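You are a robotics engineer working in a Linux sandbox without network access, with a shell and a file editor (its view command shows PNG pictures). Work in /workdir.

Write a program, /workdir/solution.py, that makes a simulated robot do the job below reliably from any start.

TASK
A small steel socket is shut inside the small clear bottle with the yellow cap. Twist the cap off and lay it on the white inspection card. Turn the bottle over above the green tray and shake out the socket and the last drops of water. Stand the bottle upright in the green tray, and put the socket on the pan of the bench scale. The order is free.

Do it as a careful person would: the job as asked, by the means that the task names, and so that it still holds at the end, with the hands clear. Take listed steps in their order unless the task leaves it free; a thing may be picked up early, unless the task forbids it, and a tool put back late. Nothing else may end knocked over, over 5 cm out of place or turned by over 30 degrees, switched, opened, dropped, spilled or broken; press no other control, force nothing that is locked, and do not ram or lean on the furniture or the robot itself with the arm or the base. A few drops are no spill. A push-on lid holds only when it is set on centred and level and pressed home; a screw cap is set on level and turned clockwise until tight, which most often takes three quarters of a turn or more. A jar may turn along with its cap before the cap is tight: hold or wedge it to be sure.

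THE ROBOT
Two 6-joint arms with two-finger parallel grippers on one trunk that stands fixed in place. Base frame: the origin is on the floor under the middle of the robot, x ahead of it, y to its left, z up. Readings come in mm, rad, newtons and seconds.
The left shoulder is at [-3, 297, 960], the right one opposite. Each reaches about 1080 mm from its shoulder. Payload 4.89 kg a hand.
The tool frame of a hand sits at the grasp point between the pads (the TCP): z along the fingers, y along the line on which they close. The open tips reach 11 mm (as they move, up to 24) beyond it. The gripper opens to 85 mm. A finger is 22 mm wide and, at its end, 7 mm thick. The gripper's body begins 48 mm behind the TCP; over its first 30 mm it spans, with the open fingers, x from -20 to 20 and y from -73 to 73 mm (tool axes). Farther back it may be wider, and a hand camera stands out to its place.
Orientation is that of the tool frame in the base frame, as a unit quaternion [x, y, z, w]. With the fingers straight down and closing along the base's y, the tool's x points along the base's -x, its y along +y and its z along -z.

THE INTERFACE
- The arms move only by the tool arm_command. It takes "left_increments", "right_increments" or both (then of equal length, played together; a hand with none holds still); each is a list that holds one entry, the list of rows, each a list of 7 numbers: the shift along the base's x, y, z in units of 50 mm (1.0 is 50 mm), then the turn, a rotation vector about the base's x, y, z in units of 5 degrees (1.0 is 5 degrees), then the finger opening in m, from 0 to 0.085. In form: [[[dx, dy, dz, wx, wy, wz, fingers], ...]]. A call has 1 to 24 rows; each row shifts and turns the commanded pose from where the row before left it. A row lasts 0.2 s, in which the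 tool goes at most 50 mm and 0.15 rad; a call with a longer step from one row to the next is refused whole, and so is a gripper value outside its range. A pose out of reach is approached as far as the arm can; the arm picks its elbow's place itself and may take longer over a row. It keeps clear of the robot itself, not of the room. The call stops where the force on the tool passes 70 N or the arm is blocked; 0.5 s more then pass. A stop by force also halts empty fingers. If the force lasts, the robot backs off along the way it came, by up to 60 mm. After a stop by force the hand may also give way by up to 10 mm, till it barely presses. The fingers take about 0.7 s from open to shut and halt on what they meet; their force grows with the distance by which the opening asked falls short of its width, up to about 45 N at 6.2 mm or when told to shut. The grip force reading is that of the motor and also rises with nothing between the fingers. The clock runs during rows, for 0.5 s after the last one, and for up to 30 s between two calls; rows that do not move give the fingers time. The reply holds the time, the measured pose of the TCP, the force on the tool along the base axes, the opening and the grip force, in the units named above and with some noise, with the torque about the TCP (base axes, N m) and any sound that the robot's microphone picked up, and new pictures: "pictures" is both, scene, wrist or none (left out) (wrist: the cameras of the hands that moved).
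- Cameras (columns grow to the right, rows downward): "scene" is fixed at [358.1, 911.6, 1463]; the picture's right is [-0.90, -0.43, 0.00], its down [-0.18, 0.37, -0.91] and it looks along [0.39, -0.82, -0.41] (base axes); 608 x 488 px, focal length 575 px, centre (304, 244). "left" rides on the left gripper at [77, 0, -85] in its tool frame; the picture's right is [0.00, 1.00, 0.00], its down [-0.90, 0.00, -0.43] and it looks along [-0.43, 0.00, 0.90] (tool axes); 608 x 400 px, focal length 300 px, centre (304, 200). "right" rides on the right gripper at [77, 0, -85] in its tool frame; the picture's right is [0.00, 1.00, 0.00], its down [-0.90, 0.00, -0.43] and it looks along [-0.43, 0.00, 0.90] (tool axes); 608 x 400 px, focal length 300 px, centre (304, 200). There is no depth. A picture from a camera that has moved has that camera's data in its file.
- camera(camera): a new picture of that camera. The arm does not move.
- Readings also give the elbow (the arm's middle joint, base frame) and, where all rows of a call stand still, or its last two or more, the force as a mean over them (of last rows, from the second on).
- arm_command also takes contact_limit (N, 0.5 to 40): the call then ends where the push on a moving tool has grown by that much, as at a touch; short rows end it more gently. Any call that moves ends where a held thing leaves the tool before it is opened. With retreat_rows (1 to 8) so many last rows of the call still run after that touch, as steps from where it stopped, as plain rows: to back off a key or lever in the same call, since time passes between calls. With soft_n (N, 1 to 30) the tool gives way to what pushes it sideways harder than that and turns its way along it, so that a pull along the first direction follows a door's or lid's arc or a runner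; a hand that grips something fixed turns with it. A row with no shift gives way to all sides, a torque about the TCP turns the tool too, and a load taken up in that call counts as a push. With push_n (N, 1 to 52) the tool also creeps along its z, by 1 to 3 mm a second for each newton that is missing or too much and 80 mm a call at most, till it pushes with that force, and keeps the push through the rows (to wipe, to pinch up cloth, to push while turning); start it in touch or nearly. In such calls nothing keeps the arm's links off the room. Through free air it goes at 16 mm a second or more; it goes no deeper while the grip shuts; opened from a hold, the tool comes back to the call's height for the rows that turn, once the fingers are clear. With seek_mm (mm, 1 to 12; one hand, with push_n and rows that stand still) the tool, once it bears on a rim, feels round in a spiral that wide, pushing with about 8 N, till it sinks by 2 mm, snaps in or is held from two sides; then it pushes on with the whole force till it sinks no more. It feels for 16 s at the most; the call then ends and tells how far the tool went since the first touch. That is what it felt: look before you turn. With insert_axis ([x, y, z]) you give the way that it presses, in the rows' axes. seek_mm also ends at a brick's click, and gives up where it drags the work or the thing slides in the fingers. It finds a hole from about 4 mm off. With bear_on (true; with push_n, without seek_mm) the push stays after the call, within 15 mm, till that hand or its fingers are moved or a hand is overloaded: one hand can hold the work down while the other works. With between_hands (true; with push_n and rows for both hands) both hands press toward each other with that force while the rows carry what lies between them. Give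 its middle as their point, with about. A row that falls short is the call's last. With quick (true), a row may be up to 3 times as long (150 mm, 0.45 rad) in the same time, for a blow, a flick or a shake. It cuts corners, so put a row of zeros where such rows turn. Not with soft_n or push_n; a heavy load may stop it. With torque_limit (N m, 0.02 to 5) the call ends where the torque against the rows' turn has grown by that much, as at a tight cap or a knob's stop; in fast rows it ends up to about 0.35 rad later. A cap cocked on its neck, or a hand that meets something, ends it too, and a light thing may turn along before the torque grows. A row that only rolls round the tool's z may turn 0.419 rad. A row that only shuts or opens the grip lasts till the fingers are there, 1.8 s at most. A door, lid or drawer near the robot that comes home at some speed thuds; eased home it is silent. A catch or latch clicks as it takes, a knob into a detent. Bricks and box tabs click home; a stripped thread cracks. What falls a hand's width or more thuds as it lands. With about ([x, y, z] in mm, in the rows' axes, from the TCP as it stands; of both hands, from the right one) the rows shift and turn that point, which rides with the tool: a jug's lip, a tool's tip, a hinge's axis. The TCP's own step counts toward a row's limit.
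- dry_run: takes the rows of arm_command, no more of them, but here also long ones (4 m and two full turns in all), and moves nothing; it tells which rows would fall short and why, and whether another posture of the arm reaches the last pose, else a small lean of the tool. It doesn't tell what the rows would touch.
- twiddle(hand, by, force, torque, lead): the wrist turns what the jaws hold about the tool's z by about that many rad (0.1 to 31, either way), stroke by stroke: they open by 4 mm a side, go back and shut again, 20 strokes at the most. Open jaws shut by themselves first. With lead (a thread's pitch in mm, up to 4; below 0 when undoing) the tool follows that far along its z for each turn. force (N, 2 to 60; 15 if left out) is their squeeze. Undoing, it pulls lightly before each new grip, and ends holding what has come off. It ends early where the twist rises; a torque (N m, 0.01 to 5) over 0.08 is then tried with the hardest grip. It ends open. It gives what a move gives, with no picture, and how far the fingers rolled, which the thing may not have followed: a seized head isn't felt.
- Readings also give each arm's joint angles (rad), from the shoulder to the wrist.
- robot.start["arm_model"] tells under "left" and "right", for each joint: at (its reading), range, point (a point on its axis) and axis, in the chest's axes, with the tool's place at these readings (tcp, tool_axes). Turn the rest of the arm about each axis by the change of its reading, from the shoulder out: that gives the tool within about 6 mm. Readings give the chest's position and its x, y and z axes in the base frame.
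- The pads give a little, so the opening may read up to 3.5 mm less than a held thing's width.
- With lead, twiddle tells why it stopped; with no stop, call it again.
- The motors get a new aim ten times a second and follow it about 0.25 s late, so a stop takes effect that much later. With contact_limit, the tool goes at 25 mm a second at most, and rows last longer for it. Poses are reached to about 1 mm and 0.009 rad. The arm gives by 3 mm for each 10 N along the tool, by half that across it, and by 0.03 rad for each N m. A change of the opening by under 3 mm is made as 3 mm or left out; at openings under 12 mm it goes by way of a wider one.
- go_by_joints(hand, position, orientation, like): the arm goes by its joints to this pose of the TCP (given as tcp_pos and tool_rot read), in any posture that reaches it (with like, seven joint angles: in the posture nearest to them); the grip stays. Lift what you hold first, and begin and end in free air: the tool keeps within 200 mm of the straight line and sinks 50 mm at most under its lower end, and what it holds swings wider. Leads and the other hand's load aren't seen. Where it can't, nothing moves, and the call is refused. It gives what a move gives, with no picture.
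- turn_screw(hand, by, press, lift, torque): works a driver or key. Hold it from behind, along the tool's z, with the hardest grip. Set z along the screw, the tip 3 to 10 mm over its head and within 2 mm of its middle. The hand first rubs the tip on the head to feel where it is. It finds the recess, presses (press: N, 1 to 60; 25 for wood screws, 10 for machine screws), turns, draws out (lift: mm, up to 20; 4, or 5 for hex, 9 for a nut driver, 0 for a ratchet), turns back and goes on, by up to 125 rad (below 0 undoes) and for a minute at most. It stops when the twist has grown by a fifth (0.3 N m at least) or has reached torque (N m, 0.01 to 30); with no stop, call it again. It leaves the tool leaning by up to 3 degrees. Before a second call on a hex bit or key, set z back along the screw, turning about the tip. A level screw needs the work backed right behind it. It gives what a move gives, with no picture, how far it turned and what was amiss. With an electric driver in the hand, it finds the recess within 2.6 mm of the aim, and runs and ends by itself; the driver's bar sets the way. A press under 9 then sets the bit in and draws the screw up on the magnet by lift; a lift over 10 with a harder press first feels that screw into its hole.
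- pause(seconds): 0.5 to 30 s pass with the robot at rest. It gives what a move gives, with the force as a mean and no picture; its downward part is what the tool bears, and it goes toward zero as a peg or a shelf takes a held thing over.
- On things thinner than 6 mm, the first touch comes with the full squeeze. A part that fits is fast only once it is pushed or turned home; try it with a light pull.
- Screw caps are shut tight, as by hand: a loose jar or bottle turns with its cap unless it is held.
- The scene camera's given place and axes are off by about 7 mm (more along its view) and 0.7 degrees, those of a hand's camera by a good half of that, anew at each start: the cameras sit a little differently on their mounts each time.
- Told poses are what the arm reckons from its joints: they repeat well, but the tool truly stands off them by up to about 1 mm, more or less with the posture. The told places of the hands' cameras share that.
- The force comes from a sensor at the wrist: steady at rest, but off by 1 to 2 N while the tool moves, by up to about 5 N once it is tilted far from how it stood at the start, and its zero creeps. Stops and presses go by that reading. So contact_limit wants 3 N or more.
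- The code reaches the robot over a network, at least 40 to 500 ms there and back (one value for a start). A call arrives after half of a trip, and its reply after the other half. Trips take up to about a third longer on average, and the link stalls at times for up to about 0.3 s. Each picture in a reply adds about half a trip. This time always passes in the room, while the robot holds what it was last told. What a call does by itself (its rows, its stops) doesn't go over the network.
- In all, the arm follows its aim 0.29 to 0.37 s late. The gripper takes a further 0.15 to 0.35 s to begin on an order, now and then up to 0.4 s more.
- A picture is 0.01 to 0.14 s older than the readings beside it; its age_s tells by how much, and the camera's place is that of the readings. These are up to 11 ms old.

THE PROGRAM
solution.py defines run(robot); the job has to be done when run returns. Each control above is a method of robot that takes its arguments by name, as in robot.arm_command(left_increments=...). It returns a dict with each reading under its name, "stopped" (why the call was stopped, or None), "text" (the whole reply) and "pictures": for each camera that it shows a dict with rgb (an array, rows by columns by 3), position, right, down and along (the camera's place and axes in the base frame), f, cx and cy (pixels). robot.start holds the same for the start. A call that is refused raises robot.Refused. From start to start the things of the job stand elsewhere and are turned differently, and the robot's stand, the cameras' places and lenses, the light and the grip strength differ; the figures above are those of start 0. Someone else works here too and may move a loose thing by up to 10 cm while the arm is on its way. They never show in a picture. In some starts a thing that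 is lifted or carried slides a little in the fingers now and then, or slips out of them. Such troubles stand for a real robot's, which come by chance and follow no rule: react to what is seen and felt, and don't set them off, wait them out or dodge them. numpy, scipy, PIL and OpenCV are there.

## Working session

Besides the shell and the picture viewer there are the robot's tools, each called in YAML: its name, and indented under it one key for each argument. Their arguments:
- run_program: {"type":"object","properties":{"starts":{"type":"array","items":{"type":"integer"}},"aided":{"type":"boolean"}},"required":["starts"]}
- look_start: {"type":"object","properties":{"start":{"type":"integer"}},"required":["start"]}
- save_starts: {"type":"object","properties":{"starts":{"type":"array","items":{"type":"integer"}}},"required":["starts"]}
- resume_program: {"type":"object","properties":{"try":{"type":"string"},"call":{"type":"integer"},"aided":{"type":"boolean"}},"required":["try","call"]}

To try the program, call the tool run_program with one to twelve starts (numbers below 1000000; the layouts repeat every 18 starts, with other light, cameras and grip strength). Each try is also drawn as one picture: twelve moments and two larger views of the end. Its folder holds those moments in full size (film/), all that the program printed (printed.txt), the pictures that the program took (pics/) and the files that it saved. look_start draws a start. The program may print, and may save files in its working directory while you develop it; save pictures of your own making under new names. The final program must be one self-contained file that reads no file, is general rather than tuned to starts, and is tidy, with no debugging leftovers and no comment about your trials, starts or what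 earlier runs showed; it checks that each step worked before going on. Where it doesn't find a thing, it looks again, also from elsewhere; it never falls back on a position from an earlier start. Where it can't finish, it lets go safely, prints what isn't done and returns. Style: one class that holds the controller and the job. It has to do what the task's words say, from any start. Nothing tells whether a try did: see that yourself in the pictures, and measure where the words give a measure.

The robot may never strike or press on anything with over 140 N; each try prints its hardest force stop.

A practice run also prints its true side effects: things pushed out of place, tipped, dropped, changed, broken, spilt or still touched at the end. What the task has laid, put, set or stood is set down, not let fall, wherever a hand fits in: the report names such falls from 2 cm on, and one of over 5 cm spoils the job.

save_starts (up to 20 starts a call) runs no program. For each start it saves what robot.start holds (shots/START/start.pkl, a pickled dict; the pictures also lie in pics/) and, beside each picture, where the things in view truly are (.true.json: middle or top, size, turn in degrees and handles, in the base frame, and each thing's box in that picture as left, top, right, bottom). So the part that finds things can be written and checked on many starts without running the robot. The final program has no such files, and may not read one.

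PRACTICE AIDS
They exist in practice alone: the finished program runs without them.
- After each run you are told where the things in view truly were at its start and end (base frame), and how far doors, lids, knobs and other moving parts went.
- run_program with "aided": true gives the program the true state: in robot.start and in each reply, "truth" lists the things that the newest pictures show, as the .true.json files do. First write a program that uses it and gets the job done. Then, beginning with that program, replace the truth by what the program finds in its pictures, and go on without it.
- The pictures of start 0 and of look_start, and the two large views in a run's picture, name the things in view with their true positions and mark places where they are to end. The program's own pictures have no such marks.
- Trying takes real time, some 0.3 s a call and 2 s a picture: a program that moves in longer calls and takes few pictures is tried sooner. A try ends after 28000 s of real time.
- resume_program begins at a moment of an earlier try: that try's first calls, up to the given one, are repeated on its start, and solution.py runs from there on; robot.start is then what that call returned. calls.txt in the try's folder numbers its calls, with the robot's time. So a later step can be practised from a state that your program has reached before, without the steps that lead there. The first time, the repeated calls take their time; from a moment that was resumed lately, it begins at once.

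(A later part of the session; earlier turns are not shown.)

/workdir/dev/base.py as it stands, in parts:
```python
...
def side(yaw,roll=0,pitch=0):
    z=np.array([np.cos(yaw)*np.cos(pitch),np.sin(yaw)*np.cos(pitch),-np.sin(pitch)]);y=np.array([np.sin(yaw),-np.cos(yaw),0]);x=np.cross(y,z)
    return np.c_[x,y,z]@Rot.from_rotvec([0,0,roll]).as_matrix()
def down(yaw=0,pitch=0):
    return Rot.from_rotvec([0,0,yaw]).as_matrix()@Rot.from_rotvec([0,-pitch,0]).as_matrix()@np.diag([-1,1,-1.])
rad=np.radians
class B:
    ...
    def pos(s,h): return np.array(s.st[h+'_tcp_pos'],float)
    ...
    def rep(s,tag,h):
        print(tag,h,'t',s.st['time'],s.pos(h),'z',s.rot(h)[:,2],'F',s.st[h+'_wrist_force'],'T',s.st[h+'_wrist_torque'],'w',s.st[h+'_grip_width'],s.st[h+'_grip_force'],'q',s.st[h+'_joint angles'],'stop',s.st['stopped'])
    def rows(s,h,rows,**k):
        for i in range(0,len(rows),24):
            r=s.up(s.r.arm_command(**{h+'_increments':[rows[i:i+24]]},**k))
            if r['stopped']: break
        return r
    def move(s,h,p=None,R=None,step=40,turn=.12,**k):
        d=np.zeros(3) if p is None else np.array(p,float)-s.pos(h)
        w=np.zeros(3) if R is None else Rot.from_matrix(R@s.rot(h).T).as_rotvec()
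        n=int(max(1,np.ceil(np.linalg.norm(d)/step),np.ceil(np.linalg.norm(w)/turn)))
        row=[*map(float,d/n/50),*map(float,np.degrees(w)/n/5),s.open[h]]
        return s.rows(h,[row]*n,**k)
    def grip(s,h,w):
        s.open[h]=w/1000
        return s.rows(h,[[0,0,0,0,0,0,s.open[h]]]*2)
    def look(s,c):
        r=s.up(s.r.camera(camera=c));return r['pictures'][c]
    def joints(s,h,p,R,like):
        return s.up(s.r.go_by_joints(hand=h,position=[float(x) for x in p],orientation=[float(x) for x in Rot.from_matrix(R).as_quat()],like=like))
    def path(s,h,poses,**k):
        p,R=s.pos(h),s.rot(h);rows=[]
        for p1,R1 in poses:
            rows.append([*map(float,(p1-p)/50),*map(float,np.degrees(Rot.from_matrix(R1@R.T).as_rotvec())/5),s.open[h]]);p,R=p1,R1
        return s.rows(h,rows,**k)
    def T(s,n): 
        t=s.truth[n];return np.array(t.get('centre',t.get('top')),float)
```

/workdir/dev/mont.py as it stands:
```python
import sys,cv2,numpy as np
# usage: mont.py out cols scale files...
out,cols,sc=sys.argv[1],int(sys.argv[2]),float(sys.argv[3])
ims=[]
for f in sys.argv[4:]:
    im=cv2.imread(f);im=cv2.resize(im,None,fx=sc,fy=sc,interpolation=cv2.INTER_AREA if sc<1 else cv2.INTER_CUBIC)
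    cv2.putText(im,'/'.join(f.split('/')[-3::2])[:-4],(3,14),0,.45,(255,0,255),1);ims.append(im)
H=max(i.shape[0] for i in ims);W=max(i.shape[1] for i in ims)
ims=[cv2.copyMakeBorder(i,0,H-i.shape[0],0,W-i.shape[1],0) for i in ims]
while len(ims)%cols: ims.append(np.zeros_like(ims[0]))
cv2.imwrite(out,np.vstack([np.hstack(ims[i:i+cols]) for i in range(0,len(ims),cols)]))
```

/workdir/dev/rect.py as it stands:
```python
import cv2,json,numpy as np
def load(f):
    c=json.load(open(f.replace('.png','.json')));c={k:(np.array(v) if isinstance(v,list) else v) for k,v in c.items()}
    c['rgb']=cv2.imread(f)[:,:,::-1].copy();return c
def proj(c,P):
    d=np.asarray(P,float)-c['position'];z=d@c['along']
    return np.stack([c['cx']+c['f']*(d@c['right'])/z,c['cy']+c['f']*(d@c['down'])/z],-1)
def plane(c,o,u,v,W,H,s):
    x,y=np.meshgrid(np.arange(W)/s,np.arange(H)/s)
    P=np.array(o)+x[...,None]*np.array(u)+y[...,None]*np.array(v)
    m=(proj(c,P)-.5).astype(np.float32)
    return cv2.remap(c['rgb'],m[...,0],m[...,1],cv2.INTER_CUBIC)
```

```bash
cd /workdir; cat > dev/lg.py <<'E'
import pickle,cv2,numpy as np,glob
def L(run):
    out=pickle.load(open(f'/workdir/runs/{run}/log.pkl','rb'))
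    for e in out:
        e['pic']['rgb']=cv2.imdecode(e['pic']['rgb'],1);e['run']=run
        e['T']={}
        for t in e['truth']:
            if t['name']=='inspection card' and 'inspection card' in e['T']: continue
            e['T'][t['name']]=t
    return out
def sel(runs,tag,cam=None):
    return [e for r in runs for e in L(r) if (e['tag']==tag or (not isinstance(tag,str) and e['tag'] in tag)) and cam in(None,e['cam'])]
def runs(prefix): return sorted(r.split('/')[-1] for r in glob.glob(f'/workdir/runs/{prefix}*') if glob.glob(r+'/log.pkl'))
def mont(ims,cols,sc=1,out='/tmp/m.png',labels=None):
    ims=[cv2.resize(np.ascontiguousarray(i if i.ndim==3 else np.dstack([i]*3)),None,fx=sc,fy=sc,interpolation=cv2.INTER_AREA if sc<1 else cv2.INTER_CUBIC) for i in ims]
    if labels:
        for i,l in zip(ims,labels): cv2.putText(i,str(l),(3,13),0,.45,(255,0,255),1)
    H=max(i.shape[0] for i in ims);W=max(i.shape[1] for i in ims)
    ims=[cv2.copyMakeBorder(i,0,H-i.shape[0],0,W-i.shape[1],0) for i in ims]
    while len(ims)%cols: ims.append(np.zeros_like(ims[0]))
    cv2.imwrite(out,np.vstack([np.hstack(ims[i:i+cols]) for i in range(0,len(ims),cols)])[:,:,::-1])
def proj(c,P):
    d=np.asarray(P,float)-c['position'];z=d@c['along']
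    return np.stack([c['cx']+c['f']*(d@c['right'])/z,c['cy']+c['f']*(d@c['down'])/z],-1)
E
python3 - <<'E'
import sys;sys.path.insert(0,'dev')
from lg import *
R=runs('006')
ims=[]
for tag,cam in [('upright','right'),('tray','left'),('sock1000','left')]:
    ims+=[e['pic']['rgb'] for e in sel(R[:3],tag,cam)]
mont(ims,3,.85)
ims=[]
for tag,cam,h in [('upright','right',25),('tray','left',25),('sock1000','left',50),('sock960','left',60)]:
    for e in sel(R,tag,cam):
        u,v=proj(e['pic'],e['T']['10 mm socket']['centre']).astype(int)
        ims.append(cv2.resize(e['pic']['rgb'][v-h:v+h,u-h:u+h],(200,200),interpolation=cv2.INTER_CUBIC))
mont(ims,6,1,'/tmp/m2.png')
E
```

```text
Traceback (most recent call last):
  File "<stdin>", line 11, in <module>
KeyError: '10 mm socket'
```

View /tmp/m.png

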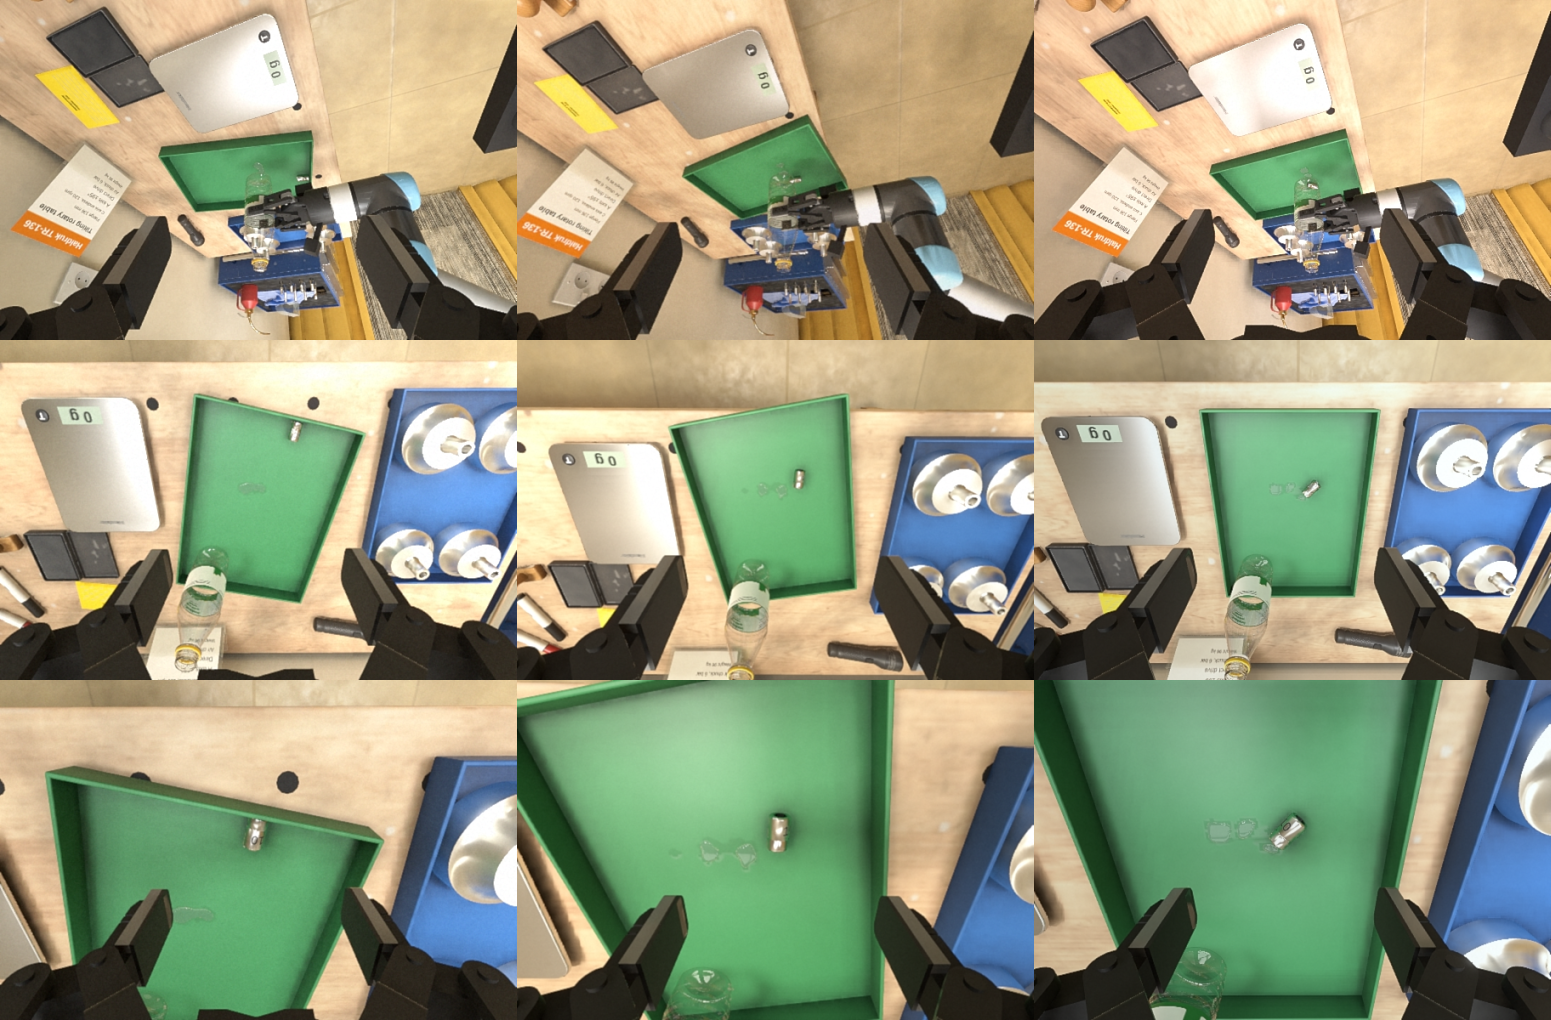

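View /tmp/m2.png

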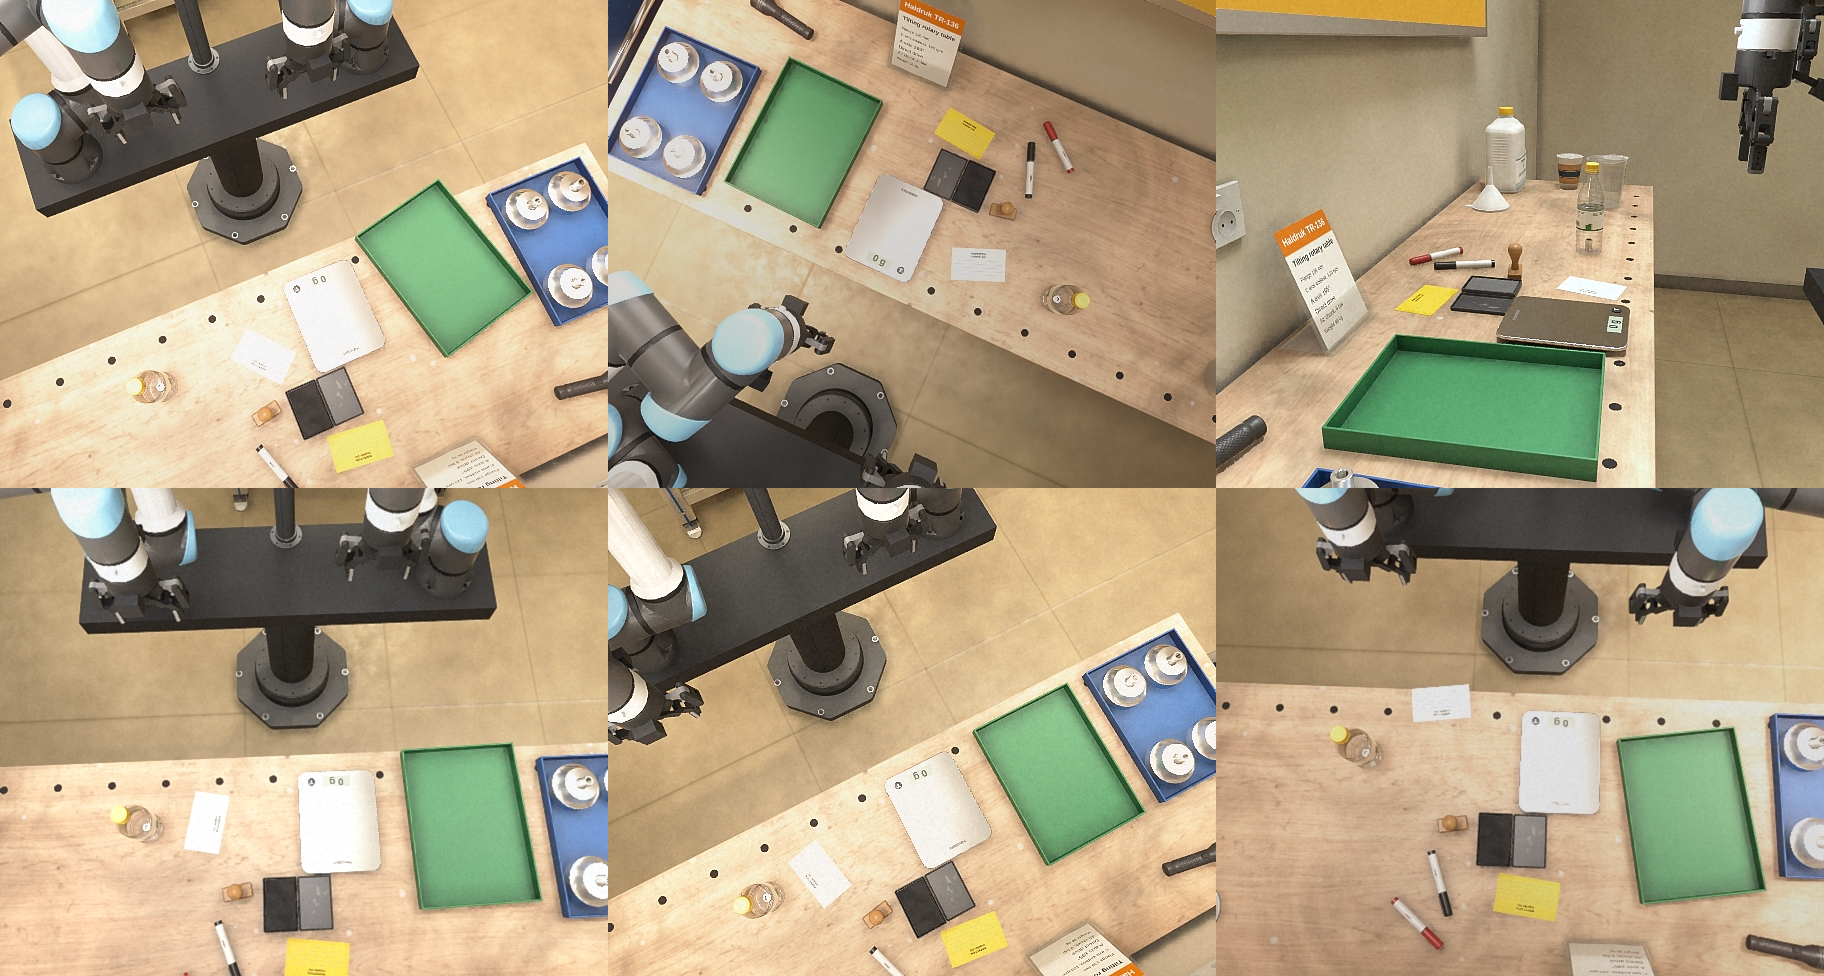

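```bash
cd /workdir; grep -n "" runs/006_start2/calls.txt | sed -n 44,56p; grep -E "^(100|172|touch)" runs/006_start2/printed.txt | cut -c1-60; cat > dev/e6.py <<'E'
def run(robot):
    b=B(robot);b.open={'left':0,'right':.085}
    tray=np.array([770,320,884.])
    def pose(a,off):
        R=side(0,-rad(a));h=np.interp(a,[0,60,90,120,135,150,180],[141,135,122,122,126,134,146])
        p=tray+[off[0],off[1],0]-R@[108,0,3];p[2]=tray[2]+h
        return p,R
    b.move('right',[640,60,1130],down(rad(60),rad(20)))
    o=(-45,60)
    b.move('left',*pose(0,o),step=25)
    b.path('left',[pose(a,o) for a in range(5,101,5)])
    b.path('left',[pose(a,o) for a in range(104,173,4)]);b.look('right')
    o=(-45,-50);b.move('left',*pose(172,o));robot.pause(seconds=6);b.look('right')
    o=(30,-50);b.move('left',*pose(172,o))
    b.rows('left',[[0,0,d,0,0,0,0] for d in [.8,-.8]*4],quick=True);b.look('right')
    o=(100,-50);b.move('left',*pose(172,o))
    r=b.rows('left',[[0,0,d,0,0,0,0] for d in [2.4,0,-2.4,0]*4],quick=True);b.look('right');b.rep('shake','left')
    o=(100,50);b.move('left',*pose(172,o))
    r=b.rows('left',[[0,0,d,0,0,0,0] for d in [2.9,-2.9]*6],quick=True);b.look('right');b.rep('shake','left')
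    b.path('left',[pose(a,o) for a in range(168,-1,-7)]);b.look('right')
    b.move('right',[600,-200,1250],down())
    b.move('left',[620,420,1100]);b.move('left',None,side(rad(-30),0,rad(40)));b.look('left');b.look('scene')
E
cat dev/base.py dev/e6.py > solution.py
```

```text
44:44 90.5 s camera
45:45 92.6 s arm_command
46:46 95.8 s arm_command
47:47 96.1 s camera
48:48 96.6 s camera
49:49 98.0 s arm_command
50:50 102.9 s arm_command
51:51 107.5 s arm_command
52:52 107.8 s camera
53:53 108.4 s camera
54:54 111.1 s arm_command
55:55 111.4 s camera
56:56 117.4 s arm_command
touch right 86.5 [ 714.3 -225.   906.8] w 31.2 37.9 F [0.2, 
100 left 102.9 [ 721.6  203.4 1006.2] w 59.2 37.1 F [-0.8, 2
172 left 107.5 [ 722.5  294.5 1026.6] w 59.2 36.2 F [-1.1, 1
```

resume_program:
  try: "006_start2"
  call: 48

```text
start 2: the program ran to its end; ended at 154 s after 25 calls; force stops 0; side effects: bottle tipped; bottle is still touched; picture: runs/007_start2/film.png
truly, at the start (base frame, mm): water bottle middle [720.0, -370.0, 986.0], turned 0.0 degrees; card top [714.0, -225.0, 882.0], turned -114.0 degrees; green finished parts tray middle [770.0, 320.0, 896.0], turned 0.0 degrees; green finished parts tray inside top [770.0, 320.0, 884.0], turned 0.0 degrees; 10 mm socket middle [720.0, -370.0, 898.0], turned 0.0 degrees; bench scale pan top [738.0, 40.0, 898.0], turned -90.0 degrees; lid middle [720.0, -370.0, 1090.0], turned 0.0 degrees
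truly, at the end (base frame, mm): water bottle middle [624.0, 417.0, 1097.0], turned 26.0 degrees; card top [714.0, -225.0, 882.0], turned -114.0 degrees; green finished parts tray middle [770.0, 320.0, 896.0], turned 0.0 degrees; green finished parts tray inside top [770.0, 320.0, 884.0], turned 0.0 degrees; 10 mm socket middle [795.0, 381.0, 892.0], turned -51.0 degrees; bench scale pan top [738.0, 40.0, 898.0], turned -90.0 degrees; turned blank middle [670.0, 560.0, 926.0], turned 0.0 degrees; turned blank middle [670.0, 675.0, 926.0], turned 0.0 degrees; blue blank tray middle [770.0, 620.0, 896.0], turned 0.0 degrees; turned blank middle [870.0, 560.0, 926.0], turned 0.0 degrees; lid middle [714.0, -226.0, 889.0], turned -180.0 degrees; inspection card middle [714.0, -225.0, 881.0], turned 160.0 degrees; bench scale tare button middle [634.0, -15.0, 899.0], slid to -0.0 (shut 0.0, open 2.0); turned blank middle [870.0, 675.0, 926.0], turned 0.0 degrees; rubber stamp middle [860.0, -180.0, 919.0], turned -80.0 degrees; bench scale middle [720.0, 40.0, 889.0], turned -90.0 degrees
truly, parts that move: bench scale tare button slides from 0 (shut) to 2 (open) mm: -0 at the start, -0 to -0 on the way, -0 at the end; right workbench drawer slides from 0 (shut) to 385 (open) mm: 0 at the start, 0 to 0 on the way, 0 at the end; left workbench drawer slides from 0 (shut) to 385 (open) mm: 0 at the start, 0 to 0 on the way, 0 at the end
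shake left t 129.5 [ 867.1  255.1 1027.5] z [ 1.    0.01 -0.01] F [-1.1, 2.0, 1.4] T [-0.02, 0.09, -0.33] w 59.2 36.0 q [0.056, 0.572, 0.0, 1.497, 0.494, -1.634, 3.004] stop None
shake left t 135.9 [ 867.1  355.6 1025.1] z [ 1. -0.  0.] F [-1.0, 2.5, 1.5] T [-0.02, 0.1, -0.39] w 59.2 36.0 q [-0.124, 0.534, 0.0, 1.578, 0.546, -1.447, 3.0] stop None
```

```bash
cd /workdir; d=$(ls -d runs/007*); python3 dev/mont.py /tmp/m.png 3 1 $(ls $d/pics/*.png | tail -8 | head -7)
```

```text
(no output)
```

View /tmp/m.png

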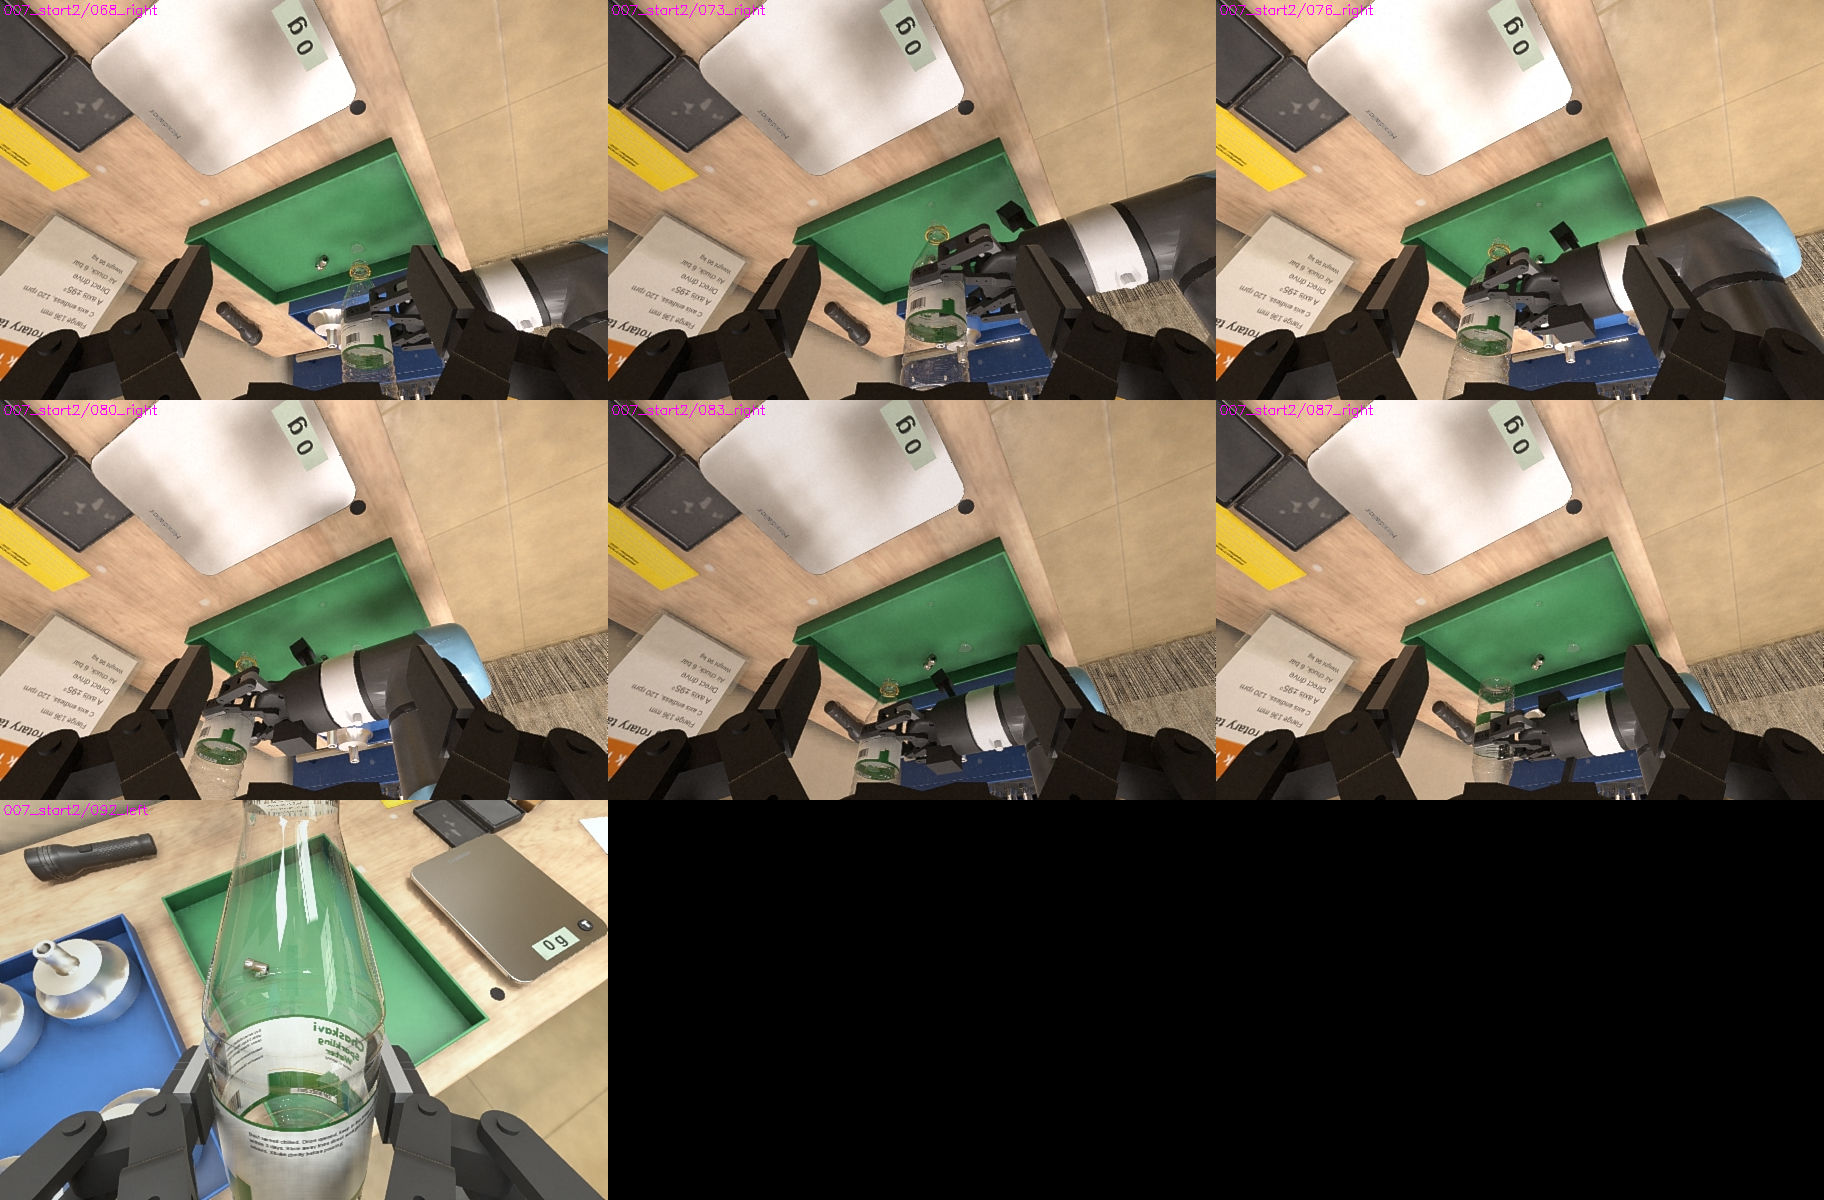

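```bash
cd /workdir; tail -2 runs/007_start2/calls.txt; cat > dev/e7.py <<'E'
def run(robot):
    b=B(robot);b.open={'left':0,'right':.085}
    b.move('left',[620,420,1100],side(0))
    b.move('left',[680,250,1025],side(0))
    b.move('left',[660,245,1002],side(0))
    b.move('left',[660,245,980],step=1,contact_limit=4)
    b.grip('left',85);b.move('left',b.pos('left')-[90,0,0],step=20)
    b.move('left',[500,300,1250])
    b.joints('left',[560,300,1270],down(),[0,.1,0,1.2,1.3,1.57,0])
    b.move('left',[830,330,1140],down());b.look('left')
    b.move('left',[860,330,1020],down());b.look('left')
E
cat dev/base.py dev/e7.py > solution.py
```

```text
72 152.9 s camera
73 153.4 s camera
```

resume_program:
  try: "007_start2"
  call: 73

```text
start 2: the program ran to its end; ended at 181 s after 12 calls; force stops 0; side effects: none; picture: runs/008_start2/film.png
truly, at the start (base frame, mm): water bottle middle [720.0, -370.0, 986.0], turned 0.0 degrees; card top [714.0, -225.0, 882.0], turned -114.0 degrees; green finished parts tray middle [770.0, 320.0, 896.0], turned 0.0 degrees; green finished parts tray inside top [770.0, 320.0, 884.0], turned 0.0 degrees; 10 mm socket middle [720.0, -370.0, 898.0], turned 0.0 degrees; bench scale pan top [738.0, 40.0, 898.0], turned -90.0 degrees; lid middle [720.0, -370.0, 1090.0], turned 0.0 degrees
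truly, at the end (base frame, mm): water bottle middle [667.0, 246.0, 990.0], turned 49.0 degrees; card top [714.0, -225.0, 882.0], turned -114.0 degrees; green finished parts tray middle [770.0, 320.0, 896.0], turned 0.0 degrees; green finished parts tray inside top [770.0, 320.0, 884.0], turned 0.0 degrees; 10 mm socket middle [795.0, 381.0, 892.0], turned -51.0 degrees; bench scale pan top [738.0, 40.0, 898.0], turned -90.0 degrees; turned blank middle [870.0, 560.0, 926.0], turned 0.0 degrees; torch middle [1080.0, 500.0, 902.0], turned 80.0 degrees; data sheet middle [1120.0, 140.0, 985.0], its own corners [[1084.0, 213.0, 888.0], [1085.0, 67.0, 888.0], [1156.0, 67.0, 1081.0], [1156.0, 213.0, 1081.0]], 38% lying open; data sheet stand middle [1120.0, 140.0, 971.0], turned -90.0 degrees; blue blank tray middle [770.0, 620.0, 896.0], turned 0.0 degrees; bench scale middle [720.0, 40.0, 889.0], turned -90.0 degrees; turned blank middle [870.0, 675.0, 926.0], turned 0.0 degrees; lid middle [714.0, -226.0, 889.0], turned -180.0 degrees; inspection card middle [714.0, -225.0, 881.0], turned 160.0 degrees; bench scale tare button middle [634.0, -15.0, 899.0], slid to -0.0 (shut 0.0, open 2.0)
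truly, parts that move: bench scale tare button slides from 0 (shut) to 2 (open) mm: -0 at the start, -0 to -0 on the way, -0 at the end; second socket switch turns from -7 (shut) to 7 (open) degrees: 7 at the start, 7 to 7 on the way, 7 at the end; socket switch turns from -7 (shut) to 7 (open) degrees: -7 at the start, -7 to -7 on the way, -7 at the end
```

```bash
cd /workdir; d=$(ls -d runs/008*); python3 - <<E
import sys,glob;sys.path.insert(0,'dev')
from rect import *
out=[]
for f in sorted(glob.glob('$d/pics/*left.png'))[-2:]:
    c=load(f);im=plane(c,[680,210,884],[0,1,0],[1,0,0],660,750,3)
    for x,y in [(725,380),(725,270),(800,270),(870,270),(870,370)]:
        cv2.circle(im,(int(y-210)*3,int(x-680)*3),75,(255,0,0),1)
    out.append(im)
cv2.imwrite('/tmp/m.png',np.hstack(out)[:,:,::-1])
E
```

```text
(no output)
```

View /tmp/m.png

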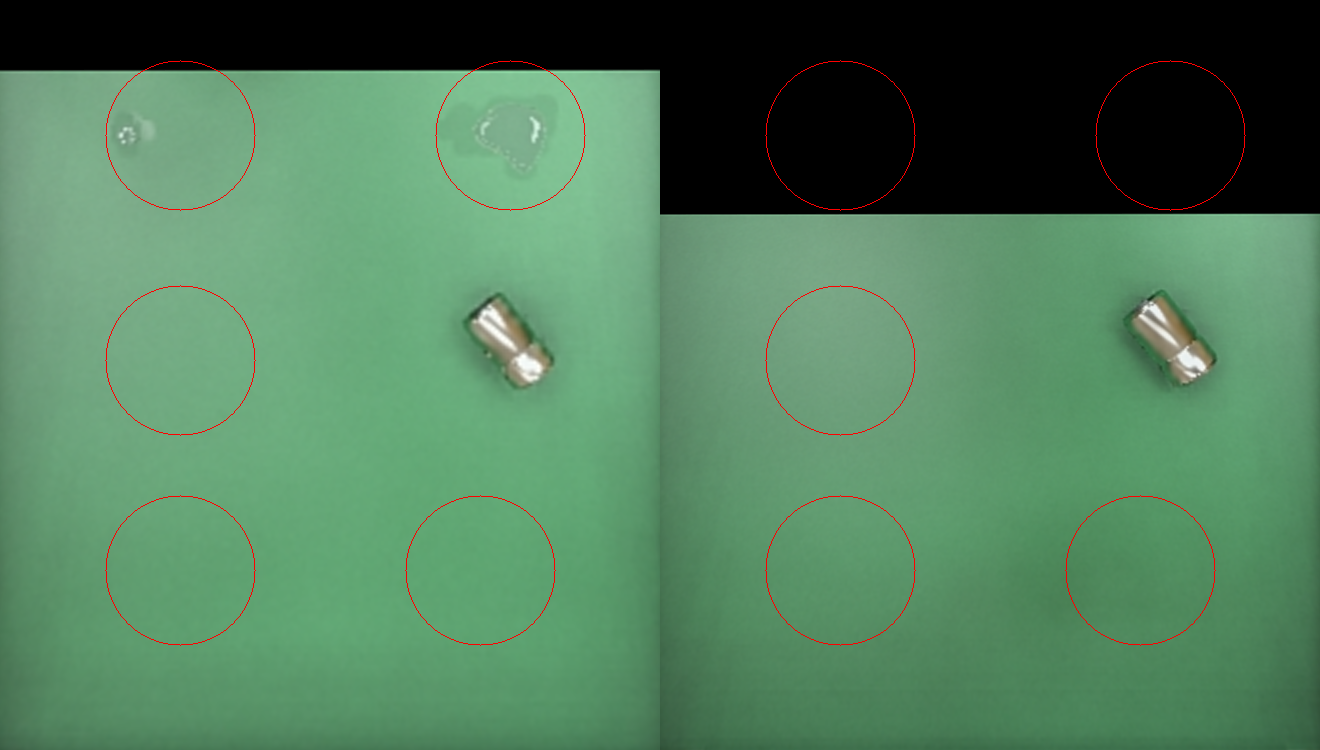

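```bash
cd /workdir; sed -n 54,59p runs/006_start11/calls.txt; cat > dev/e8.py <<'E'
def run(robot):
    b=B(robot);b.open={'left':0,'right':.085}
    def s(tag):
        b.look('left');t=b.truth['10 mm socket'];print(tag,t['centre'],t['tilt'],b.truth['water bottle']['centre'],b.truth['water bottle']['tilt'],b.st['stopped'])
    s('start')
    robot.pause(seconds=3);s('pause')
    b.rows('left',[[0,0,d,0,0,0,0] for d in [1.2,0,-1.2,0]*3],quick=True);s('v60')
    b.rows('left',[[0,0,d,0,0,0,0] for d in [2,-2]*4],quick=True);s('v100')
    b.rows('left',[[0,0,d,0,0,0,0] for d in [2.4,0,-2.4,0]*3],quick=True);s('v120')
    b.rows('left',[[0,d,0,0,0,0,0] for d in [.5]+[-1,1]*4+[-.5]],quick=True);s('lat')
    b.rows('left',[[0,0,0,d,0,0,0] for d in [4,-4]*4],quick=True);s('roll')
E
cat dev/base.py dev/e8.py > solution.py
```

```text
54 108.5 s arm_command
55 108.7 s camera
56 109.0 s camera
57 111.5 s arm_command
58 111.6 s camera
59 117.4 s arm_command
```

resume_program:
  try: "006_start11"
  call: 56
  aided: true

```text
start 11: the program ran to its end; ended at 131 s after 13 calls; force stops 0; side effects: bottle tipped; bottle is still touched; picture: runs/009_start11/film.png
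truly, at the start (base frame, mm): water bottle middle [770.0, -370.0, 986.0], turned 0.0 degrees; card top [662.0, -382.0, 882.0], turned 3.0 degrees; green finished parts tray middle [780.0, 300.0, 896.0], turned -170.0 degrees; green finished parts tray inside top [780.0, 300.0, 884.0], turned -170.0 degrees; 10 mm socket middle [770.0, -370.0, 898.0], turned 0.0 degrees; bench scale pan top [788.0, 40.0, 898.0], turned -90.0 degrees
truly, at the end (base frame, mm): water bottle middle [737.0, 275.0, 1024.0], turned -47.0 degrees; card top [662.0, -382.0, 882.0], turned 2.0 degrees; green finished parts tray middle [780.0, 300.0, 896.0], turned -170.0 degrees; green finished parts tray inside top [780.0, 300.0, 884.0], turned -170.0 degrees; 10 mm socket middle [758.0, 296.0, 892.0], turned 77.0 degrees; bench scale pan top [788.0, 40.0, 898.0], turned -90.0 degrees; bench scale middle [770.0, 40.0, 889.0], turned -90.0 degrees; left workbench drawer middle [844.0, 273.0, 741.0], slid to 0.0 (shut 0.0, open 385.0); turned blank middle [720.0, 560.0, 926.0], turned 0.0 degrees; bench scale tare button middle [684.0, -15.0, 899.0], slid to -0.0 (shut 0.0, open 2.0); turned blank middle [920.0, 560.0, 926.0], turned 0.0 degrees; blue blank tray middle [820.0, 620.0, 896.0], turned 0.0 degrees; turned blank middle [720.0, 675.0, 926.0], turned 0.0 degrees; ink pad middle [938.0, -55.0, 888.0], turned 0.0 degrees
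truly, parts that move: bench scale tare button slides from 0 (shut) to 2 (open) mm: -0 at the start, -0 to -0 on the way, -0 at the end; right workbench drawer slides from 0 (shut) to 385 (open) mm: 0 at the start, 0 to 0 on the way, 0 at the end; left workbench drawer slides from 0 (shut) to 385 (open) mm: 0 at the start, 0 to 0 on the way, 0 at the end
start [738.0, 287.0, 944.0] 7 [737.0, 275.0, 1025.0] 171 None
pause [738.0, 287.0, 944.0] 8 [737.0, 275.0, 1025.0] 171 None
v60 [737.0, 287.0, 944.0] 7 [736.0, 275.0, 1025.0] 172 None
v100 [758.0, 296.0, 892.0] 90 [737.0, 275.0, 1026.0] 172 None
v120 [758.0, 296.0, 892.0] 90 [737.0, 274.0, 1024.0] 172 None
lat [758.0, 296.0, 892.0] 90 [737.0, 275.0, 1023.0] 172 None
roll [758.0, 296.0, 892.0] 90 [737.0, 275.0, 1024.0] 172 None
```

```bash
cd /workdir; cat > dev/v1.py <<'E'
import numpy as np, cv2
from scipy.ndimage import map_coordinates
from scipy.optimize import least_squares
from scipy.spatial.transform import Rotation
CAM_P=np.array([77.,0,-85]);
def mount(pics,pic,tcp,R,width):
    """offset of the camera in tool axes"""
    g=np.max([cv2.GaussianBlur(p.max(2).astype(np.float32),(0,0),.6) for p in pics],0)
    g=np.minimum(g,160)
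    ax=np.array([pic['right'],pic['down'],pic['along']])@R
    c0=R.T@(pic['position']-tcp)
    P=[];N=[]
    t=np.linspace(.1,.9,12)[:,None]
    for s in(-1,1):
        y=s*width/2
        for a,b in[((11,y,11),(11,y+7*s,11)),((11,y,11),(-11,y,11)),((-11,y,11),(-11,y,-20))]:
            a,b=np.array(a),np.array(b);P.append(a+t*(b-a))
    P=np.array(P)
    def pr(Q,c):
        d=(Q-c[...,None,None,:])@ax.T
        return np.array([pic['cx'],pic['cy']])-.5+pic['f']*d[...,:2]/d[...,2:]
    uv=pr(P,c0);d=uv[:,-1]-uv[:,0];n=np.c_[d[:,1],-d[:,0]];n/=np.linalg.norm(n,axis=1)[:,None]
    inside=pr(np.array([[[0,s*(width/2+3),0]] for s in(-1,-1,-1,1,1,1)]),c0)[:,0]
    n*=np.sign(((uv[:,0]-inside)*n).sum(1))[:,None]
    best=np.zeros(3)
    for span,step,gap in[(14,1,2.5),(1.5,.25,1.2)]:
        r=np.arange(-span,span+.01,step);D=best+np.stack(np.meshgrid(r,r,r),-1).reshape(-1,3)
        uv=pr(P,c0+D)
        S=lambda q:map_coordinates(g,[q[...,1],q[...,0]],order=1,mode='nearest')
        sc=(S(uv+gap*n[:,None])-S(uv-gap*n[:,None])).mean((1,2));best=D[sc.argmax()]
    return best,sc.max()
def yellow(rgb):
    f=cv2.GaussianBlur(rgb.astype(np.float32),(0,0),.7);r,g,b=f[...,0],f[...,1],f[...,2]
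    return ((2*g-b-r)/(r+10))*(r>.93*g)*(r>60)
def proj(c,P):
    d=np.asarray(P,float)-c['position'];z=d@c['along']
    return np.stack([c['cx']-.5+c['f']*(d@c['right'])/z,c['cy']-.5+c['f']*(d@c['down'])/z],-1)
def ray(c,uv):
    uv=np.asarray(uv,float)
    return c['along']+((uv[...,0,None]+.5-c['cx'])*c['right']+(uv[...,1,None]+.5-c['cy'])*c['down'])/c['f']
def caps(c,z=None,thr=.2):
    y=yellow(c['rgb']);m=(y>thr).astype(np.uint8)
    m=cv2.morphologyEx(m,cv2.MORPH_OPEN,np.ones((3,3),np.uint8))
    out=[]
    a=np.linspace(0,2*np.pi,48,endpoint=False);n=np.c_[np.cos(a),np.sin(a)];ring=np.c_[16*n,0*a]
    for k in cv2.findContours(m,cv2.RETR_EXTERNAL,cv2.CHAIN_APPROX_NONE)[0]:
        A=cv2.contourArea(k);k=k[:,0].astype(float)
        if A<120 or k.min()<1 or k[:,0].max()>606 or k[:,1].max()>398: continue
        h=(k@n.T).max(0)+.5
        d=ray(c,k.mean(0));p=c['position']+d*32*c['f']/(h[:24]+h[24:]).min()
        dn=proj(c,p-[0,0,10])-proj(c,p)
        top=n@dn<.15*np.linalg.norm(dn)
        def res(q,H=19):
            q=np.r_[q[:2],q[2] if z is None else z]
            return (proj(c,np.r_[q+ring,q+ring-[0,0,H]])@n.T).max(0)-h
        r=least_squares(lambda q:res(q)[top],p)
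        q=np.r_[r.x[:2],r.x[2] if z is None else z]
        px=np.sqrt(A/np.pi)
        out.append((q,np.sqrt(np.mean(res(q)[top]**2))/px,np.sqrt(np.mean(res(q)**2))/px,A/cv2.contourArea(cv2.convexHull(k.astype(np.float32)))))
    return out
E
python3 - <<'E'
import sys,time;sys.path.insert(0,'dev')
from lg import *
from v1 import *
np.set_printoptions(precision=1,suppress=True)
for r in runs('006'):
    E=L(r)
    for h in('left','right'):
        es=[e for e in E if e['cam']==h and e['tag'] in('start','survey')]
        e=es[-1];R=Rotation.from_quat(e['st'][h+'_tool_rot']).as_matrix()
        t=time.time();off,sc=mount([e['pic']['rgb'] for e in es],e['pic'],np.array(e['st'][h+'_tcp_pos']),R,85)
        print(r,h,off,round(sc),round(time.time()-t,2),R.T@(e['pic']['position']-e['st'][h+'_tcp_pos']))
    for e in E:
        if e['cam']=='right' and e['tag'] in('survey','cap1190','cap1135'):
            R=Rotation.from_quat(e['st']['right_tool_rot']).as_matrix()
            c=dict(e['pic']);c['position']=c['position']+R@off
            b=np.array(e['T']['water bottle']['centre']);b[2]=1096.3
            print('  ',e['tag'],[(q-b,round(a,3),round(bb,3),round(s,2)) for q,a,bb,s in caps(c)],[q-b for q,*_ in caps(c,1096.3) if np.linalg.norm(q-b)<20])
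E
```

```text
006_start1 left [ 0.5  1.2 -6.2] 52 2.98 [ 77.   -0.8 -84.2]
006_start1 right [-1. -2.  6.] 50 1.52 [ 76.8   0.3 -84.5]
   survey [(array([144. , 236.5, -77.1]), np.float64(0.12), np.float64(0.254), 0.93), (array([  7.5,  -1.4, -13.9]), np.float64(0.011), np.float64(0.034), 0.98)] [array([-5.2,  3. ,  0. ])]
   cap1190 [(array([ 28.2, 108.9,  57.9]), np.float64(0.061), np.float64(0.38), 0.97), (array([  2.7,   0.9, -15. ]), np.float64(0.014), np.float64(0.044), 0.96)] [array([-5.1,  0.6,  0. ])]
   cap1135 [(array([ 27.5, 108.4,  19.6]), np.float64(0.058), np.float64(0.432), 0.96), (array([  4.4,   0.7, -13.8]), np.float64(0.012), np.float64(0.028), 0.96)] [array([-6.2,  0.5,  0. ])]
006_start11 left [-3.5 -2.5  5. ] 57 2.35 [ 76.3  -0.1 -83.6]
006_start11 right [0.5 1.2 4.8] 54 1.6 [ 76.9   0.1 -85. ]
   survey [(array([112.2, 224.5, -63.1]), np.float64(0.12), np.float64(0.208), 0.94), (array([ 21.1,  -7.9, -25.8]), np.float64(0.051), np.float64(0.134), 0.62)] [array([-7.8,  0.6,  0. ])]
   cap1190 [(array([15.9, 94.8, 71.5]), np.float64(0.085), np.float64(0.53), 0.97), (array([  5.3,  -1. , -18. ]), np.float64(0.032), np.float64(0.134), 0.95)] [array([-4.3, -0.5,  0. ])]
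   cap1135 [(array([13.1, 92. , 31.5]), np.float64(0.089), np.float64(0.617), 0.95), (array([  4.8,  -0.4, -14.6]), np.float64(0.04), np.float64(0.127), 0.79)] [array([-6.7,  0. ,  0. ])]
006_start2 left [-4.5  3.  -1. ] 64 3.57 [ 77.7  -0.2 -84.1]
006_start2 right [ 2.8 -2.8 -8.8] 51 3.6 [ 76.4  -0.1 -83.7]
   survey [(array([ 247.3,  280.1, -159.7]), np.float64(0.133), np.float64(0.228), 0.93), (array([ 14.5,  -2.2, -16. ]), np.float64(0.007), np.float64(0.085), 0.97)] [array([0.3, 2.5, 0. ])]
   cap1190 [(array([18.5, 97.1, 77.9]), np.float64(0.08), np.float64(0.48), 0.97), (array([  5.1,  -0.2, -18.7]), np.float64(0.093), np.float64(0.243), 0.85)] [array([-4.4, -0.6,  0. ])]
   cap1135 [(array([ 25. , 105.5,  30.8]), np.float64(0.06), np.float64(0.487), 0.95), (array([-9.2, -0.5, -7.9]), np.float64(0.25), np.float64(1.085), 0.42)] [array([-14.2,  -0.7,   0. ])]
006_start3 left [ 2.5 -0.2  2. ] 52 3.43 [ 76.1  -0.5 -83.9]
006_start3 right [1.8 1.2 4.8] 53 1.23 [ 77.    0.2 -84.5]
   survey [(array([ 360.9,  326.3, -268.8]), np.float64(0.101), np.float64(0.234), 0.92), (array([-13.4,   4.4,  -3. ]), np.float64(0.176), np.float64(0.925), 0.54)] [array([-16. ,   5.4,   0. ])]
   cap1190 [(array([14.9, 96.1, 71. ]), np.float64(0.086), np.float64(0.529), 0.97), (array([  2.9,   0.9, -17.1]), np.float64(0.037), np.float64(0.201), 0.97)] [array([-6.1,  1. ,  0. ])]
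   cap1135 [(array([14. , 95.9, 30.5]), np.float64(0.084), np.float64(0.599), 0.97), (array([  75.4,    1.3, -148.5]), np.float64(0.184), np.float64(0.998), 0.88), (array([-10.7,   1.2,  -7. ]), np.float64(0.292), np.float64(1.493), 0.35)] [array([-15.6,   1.4,   0. ])]
006_start5 left [ 2.8  2.  -0.2] 46 1.6 [ 76.2   0.6 -84.1]
006_start5 right [ 0.5 -3.5  2.5] 40 1.21 [ 76.   -0.7 -84.7]
   survey [(array([116.7, 223. , -52.6]), np.float64(0.134), np.float64(0.226), 0.94), (array([-10.8,   2.5,  -9.3]), np.float64(0.178), np.float64(0.811), 0.66)] [array([-18.6,   5.3,   0. ])]
   cap1190 [(array([ 27.4, 105.5,  59.7]), np.float64(0.06), np.float64(0.393), 0.97), (array([  3.9,   1.2, -17.7]), np.float64(0.023), np.float64(0.176), 0.96)] [array([-5.4,  0.5,  0. ])]
   cap1135 [(array([ 27.1, 106.6,  20.6]), np.float64(0.058), np.float64(0.433), 0.96), (array([  7.6,   0.7, -16.5]), np.float64(0.016), np.float64(0.19), 0.98)] [array([-5.1, -0. ,  0. ])]
006_start9 left [-0.5  2.8  0. ] 42 1.72 [ 75.9  -0.5 -83.6]
006_start9 right [ 1.5 -1.5 -5.5] 49 1.25 [ 77.1   0.  -84.4]
   survey [(array([-23.4, 193.6,  80.2]), np.float64(0.17), np.float64(0.366), 0.96)] []
   cap1190 [(array([21.7, 99.3, 72.1]), np.float64(0.075), np.float64(0.445), 0.97), (array([  4.9,   0.7, -15.3]), np.float64(0.005), np.float64(0.052), 0.97)] [array([-3. ,  0.4,  0. ])]
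   cap1135 [(array([ 25.2, 104.5,  29. ]), np.float64(0.082), np.float64(0.461), 0.95), (array([  5.3,   0.6, -12.3]), np.float64(0.008), np.float64(0.052), 0.93)] [array([-3.7,  0.3,  0. ])]
```

```bash
cd /workdir; python3 - <<'E'
import sys,time;sys.path.insert(0,'dev')
from lg import *
from v1 import *
ims=[];i2=[]
offs={'006_start1':[-1,-2,6],'006_start11':[.5,1.2,4.8],'006_start2':[2.8,-2.8,-8.8],'006_start3':[1.8,1.2,4.8],'006_start5':[.5,-3.5,2.5],'006_start9':[1.5,-1.5,-5.5]}
for tag in('survey','cap1135'):
  i2=[]
  for e in sel(runs('006'),tag,'right'):
    R=Rotation.from_quat(e['st']['right_tool_rot']).as_matrix()
    c=dict(e['pic']);c['position']=c['position']+R@offs[e['run']]
    b=np.array(e['T']['water bottle']['centre']);b[2]=1096.3
    u,v=proj(c,b).astype(int);h=55 if tag!='survey' else 33;s=220/(2*h)
    im=cv2.resize(c['rgb'][v-h:v+h,u-h:u+h],(220,220),interpolation=cv2.INTER_CUBIC)
    a=np.linspace(0,6.3,40)
    for p in proj(c,b+16*np.c_[np.cos(a),np.sin(a),0*a]): cv2.circle(im,(int((p[0]+.5-u+h)*s),int((p[1]+.5-v+h)*s)),1,(0,0,255),-1)
    ims.append(im);y=yellow(c['rgb'])[v-h:v+h,u-h:u+h]
    i2.append(cv2.resize(np.clip(y*400+80,0,255).astype(np.uint8),(220,220)))
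  ims+=i2
mont(ims,6)
E
```

```text
(no output)
```

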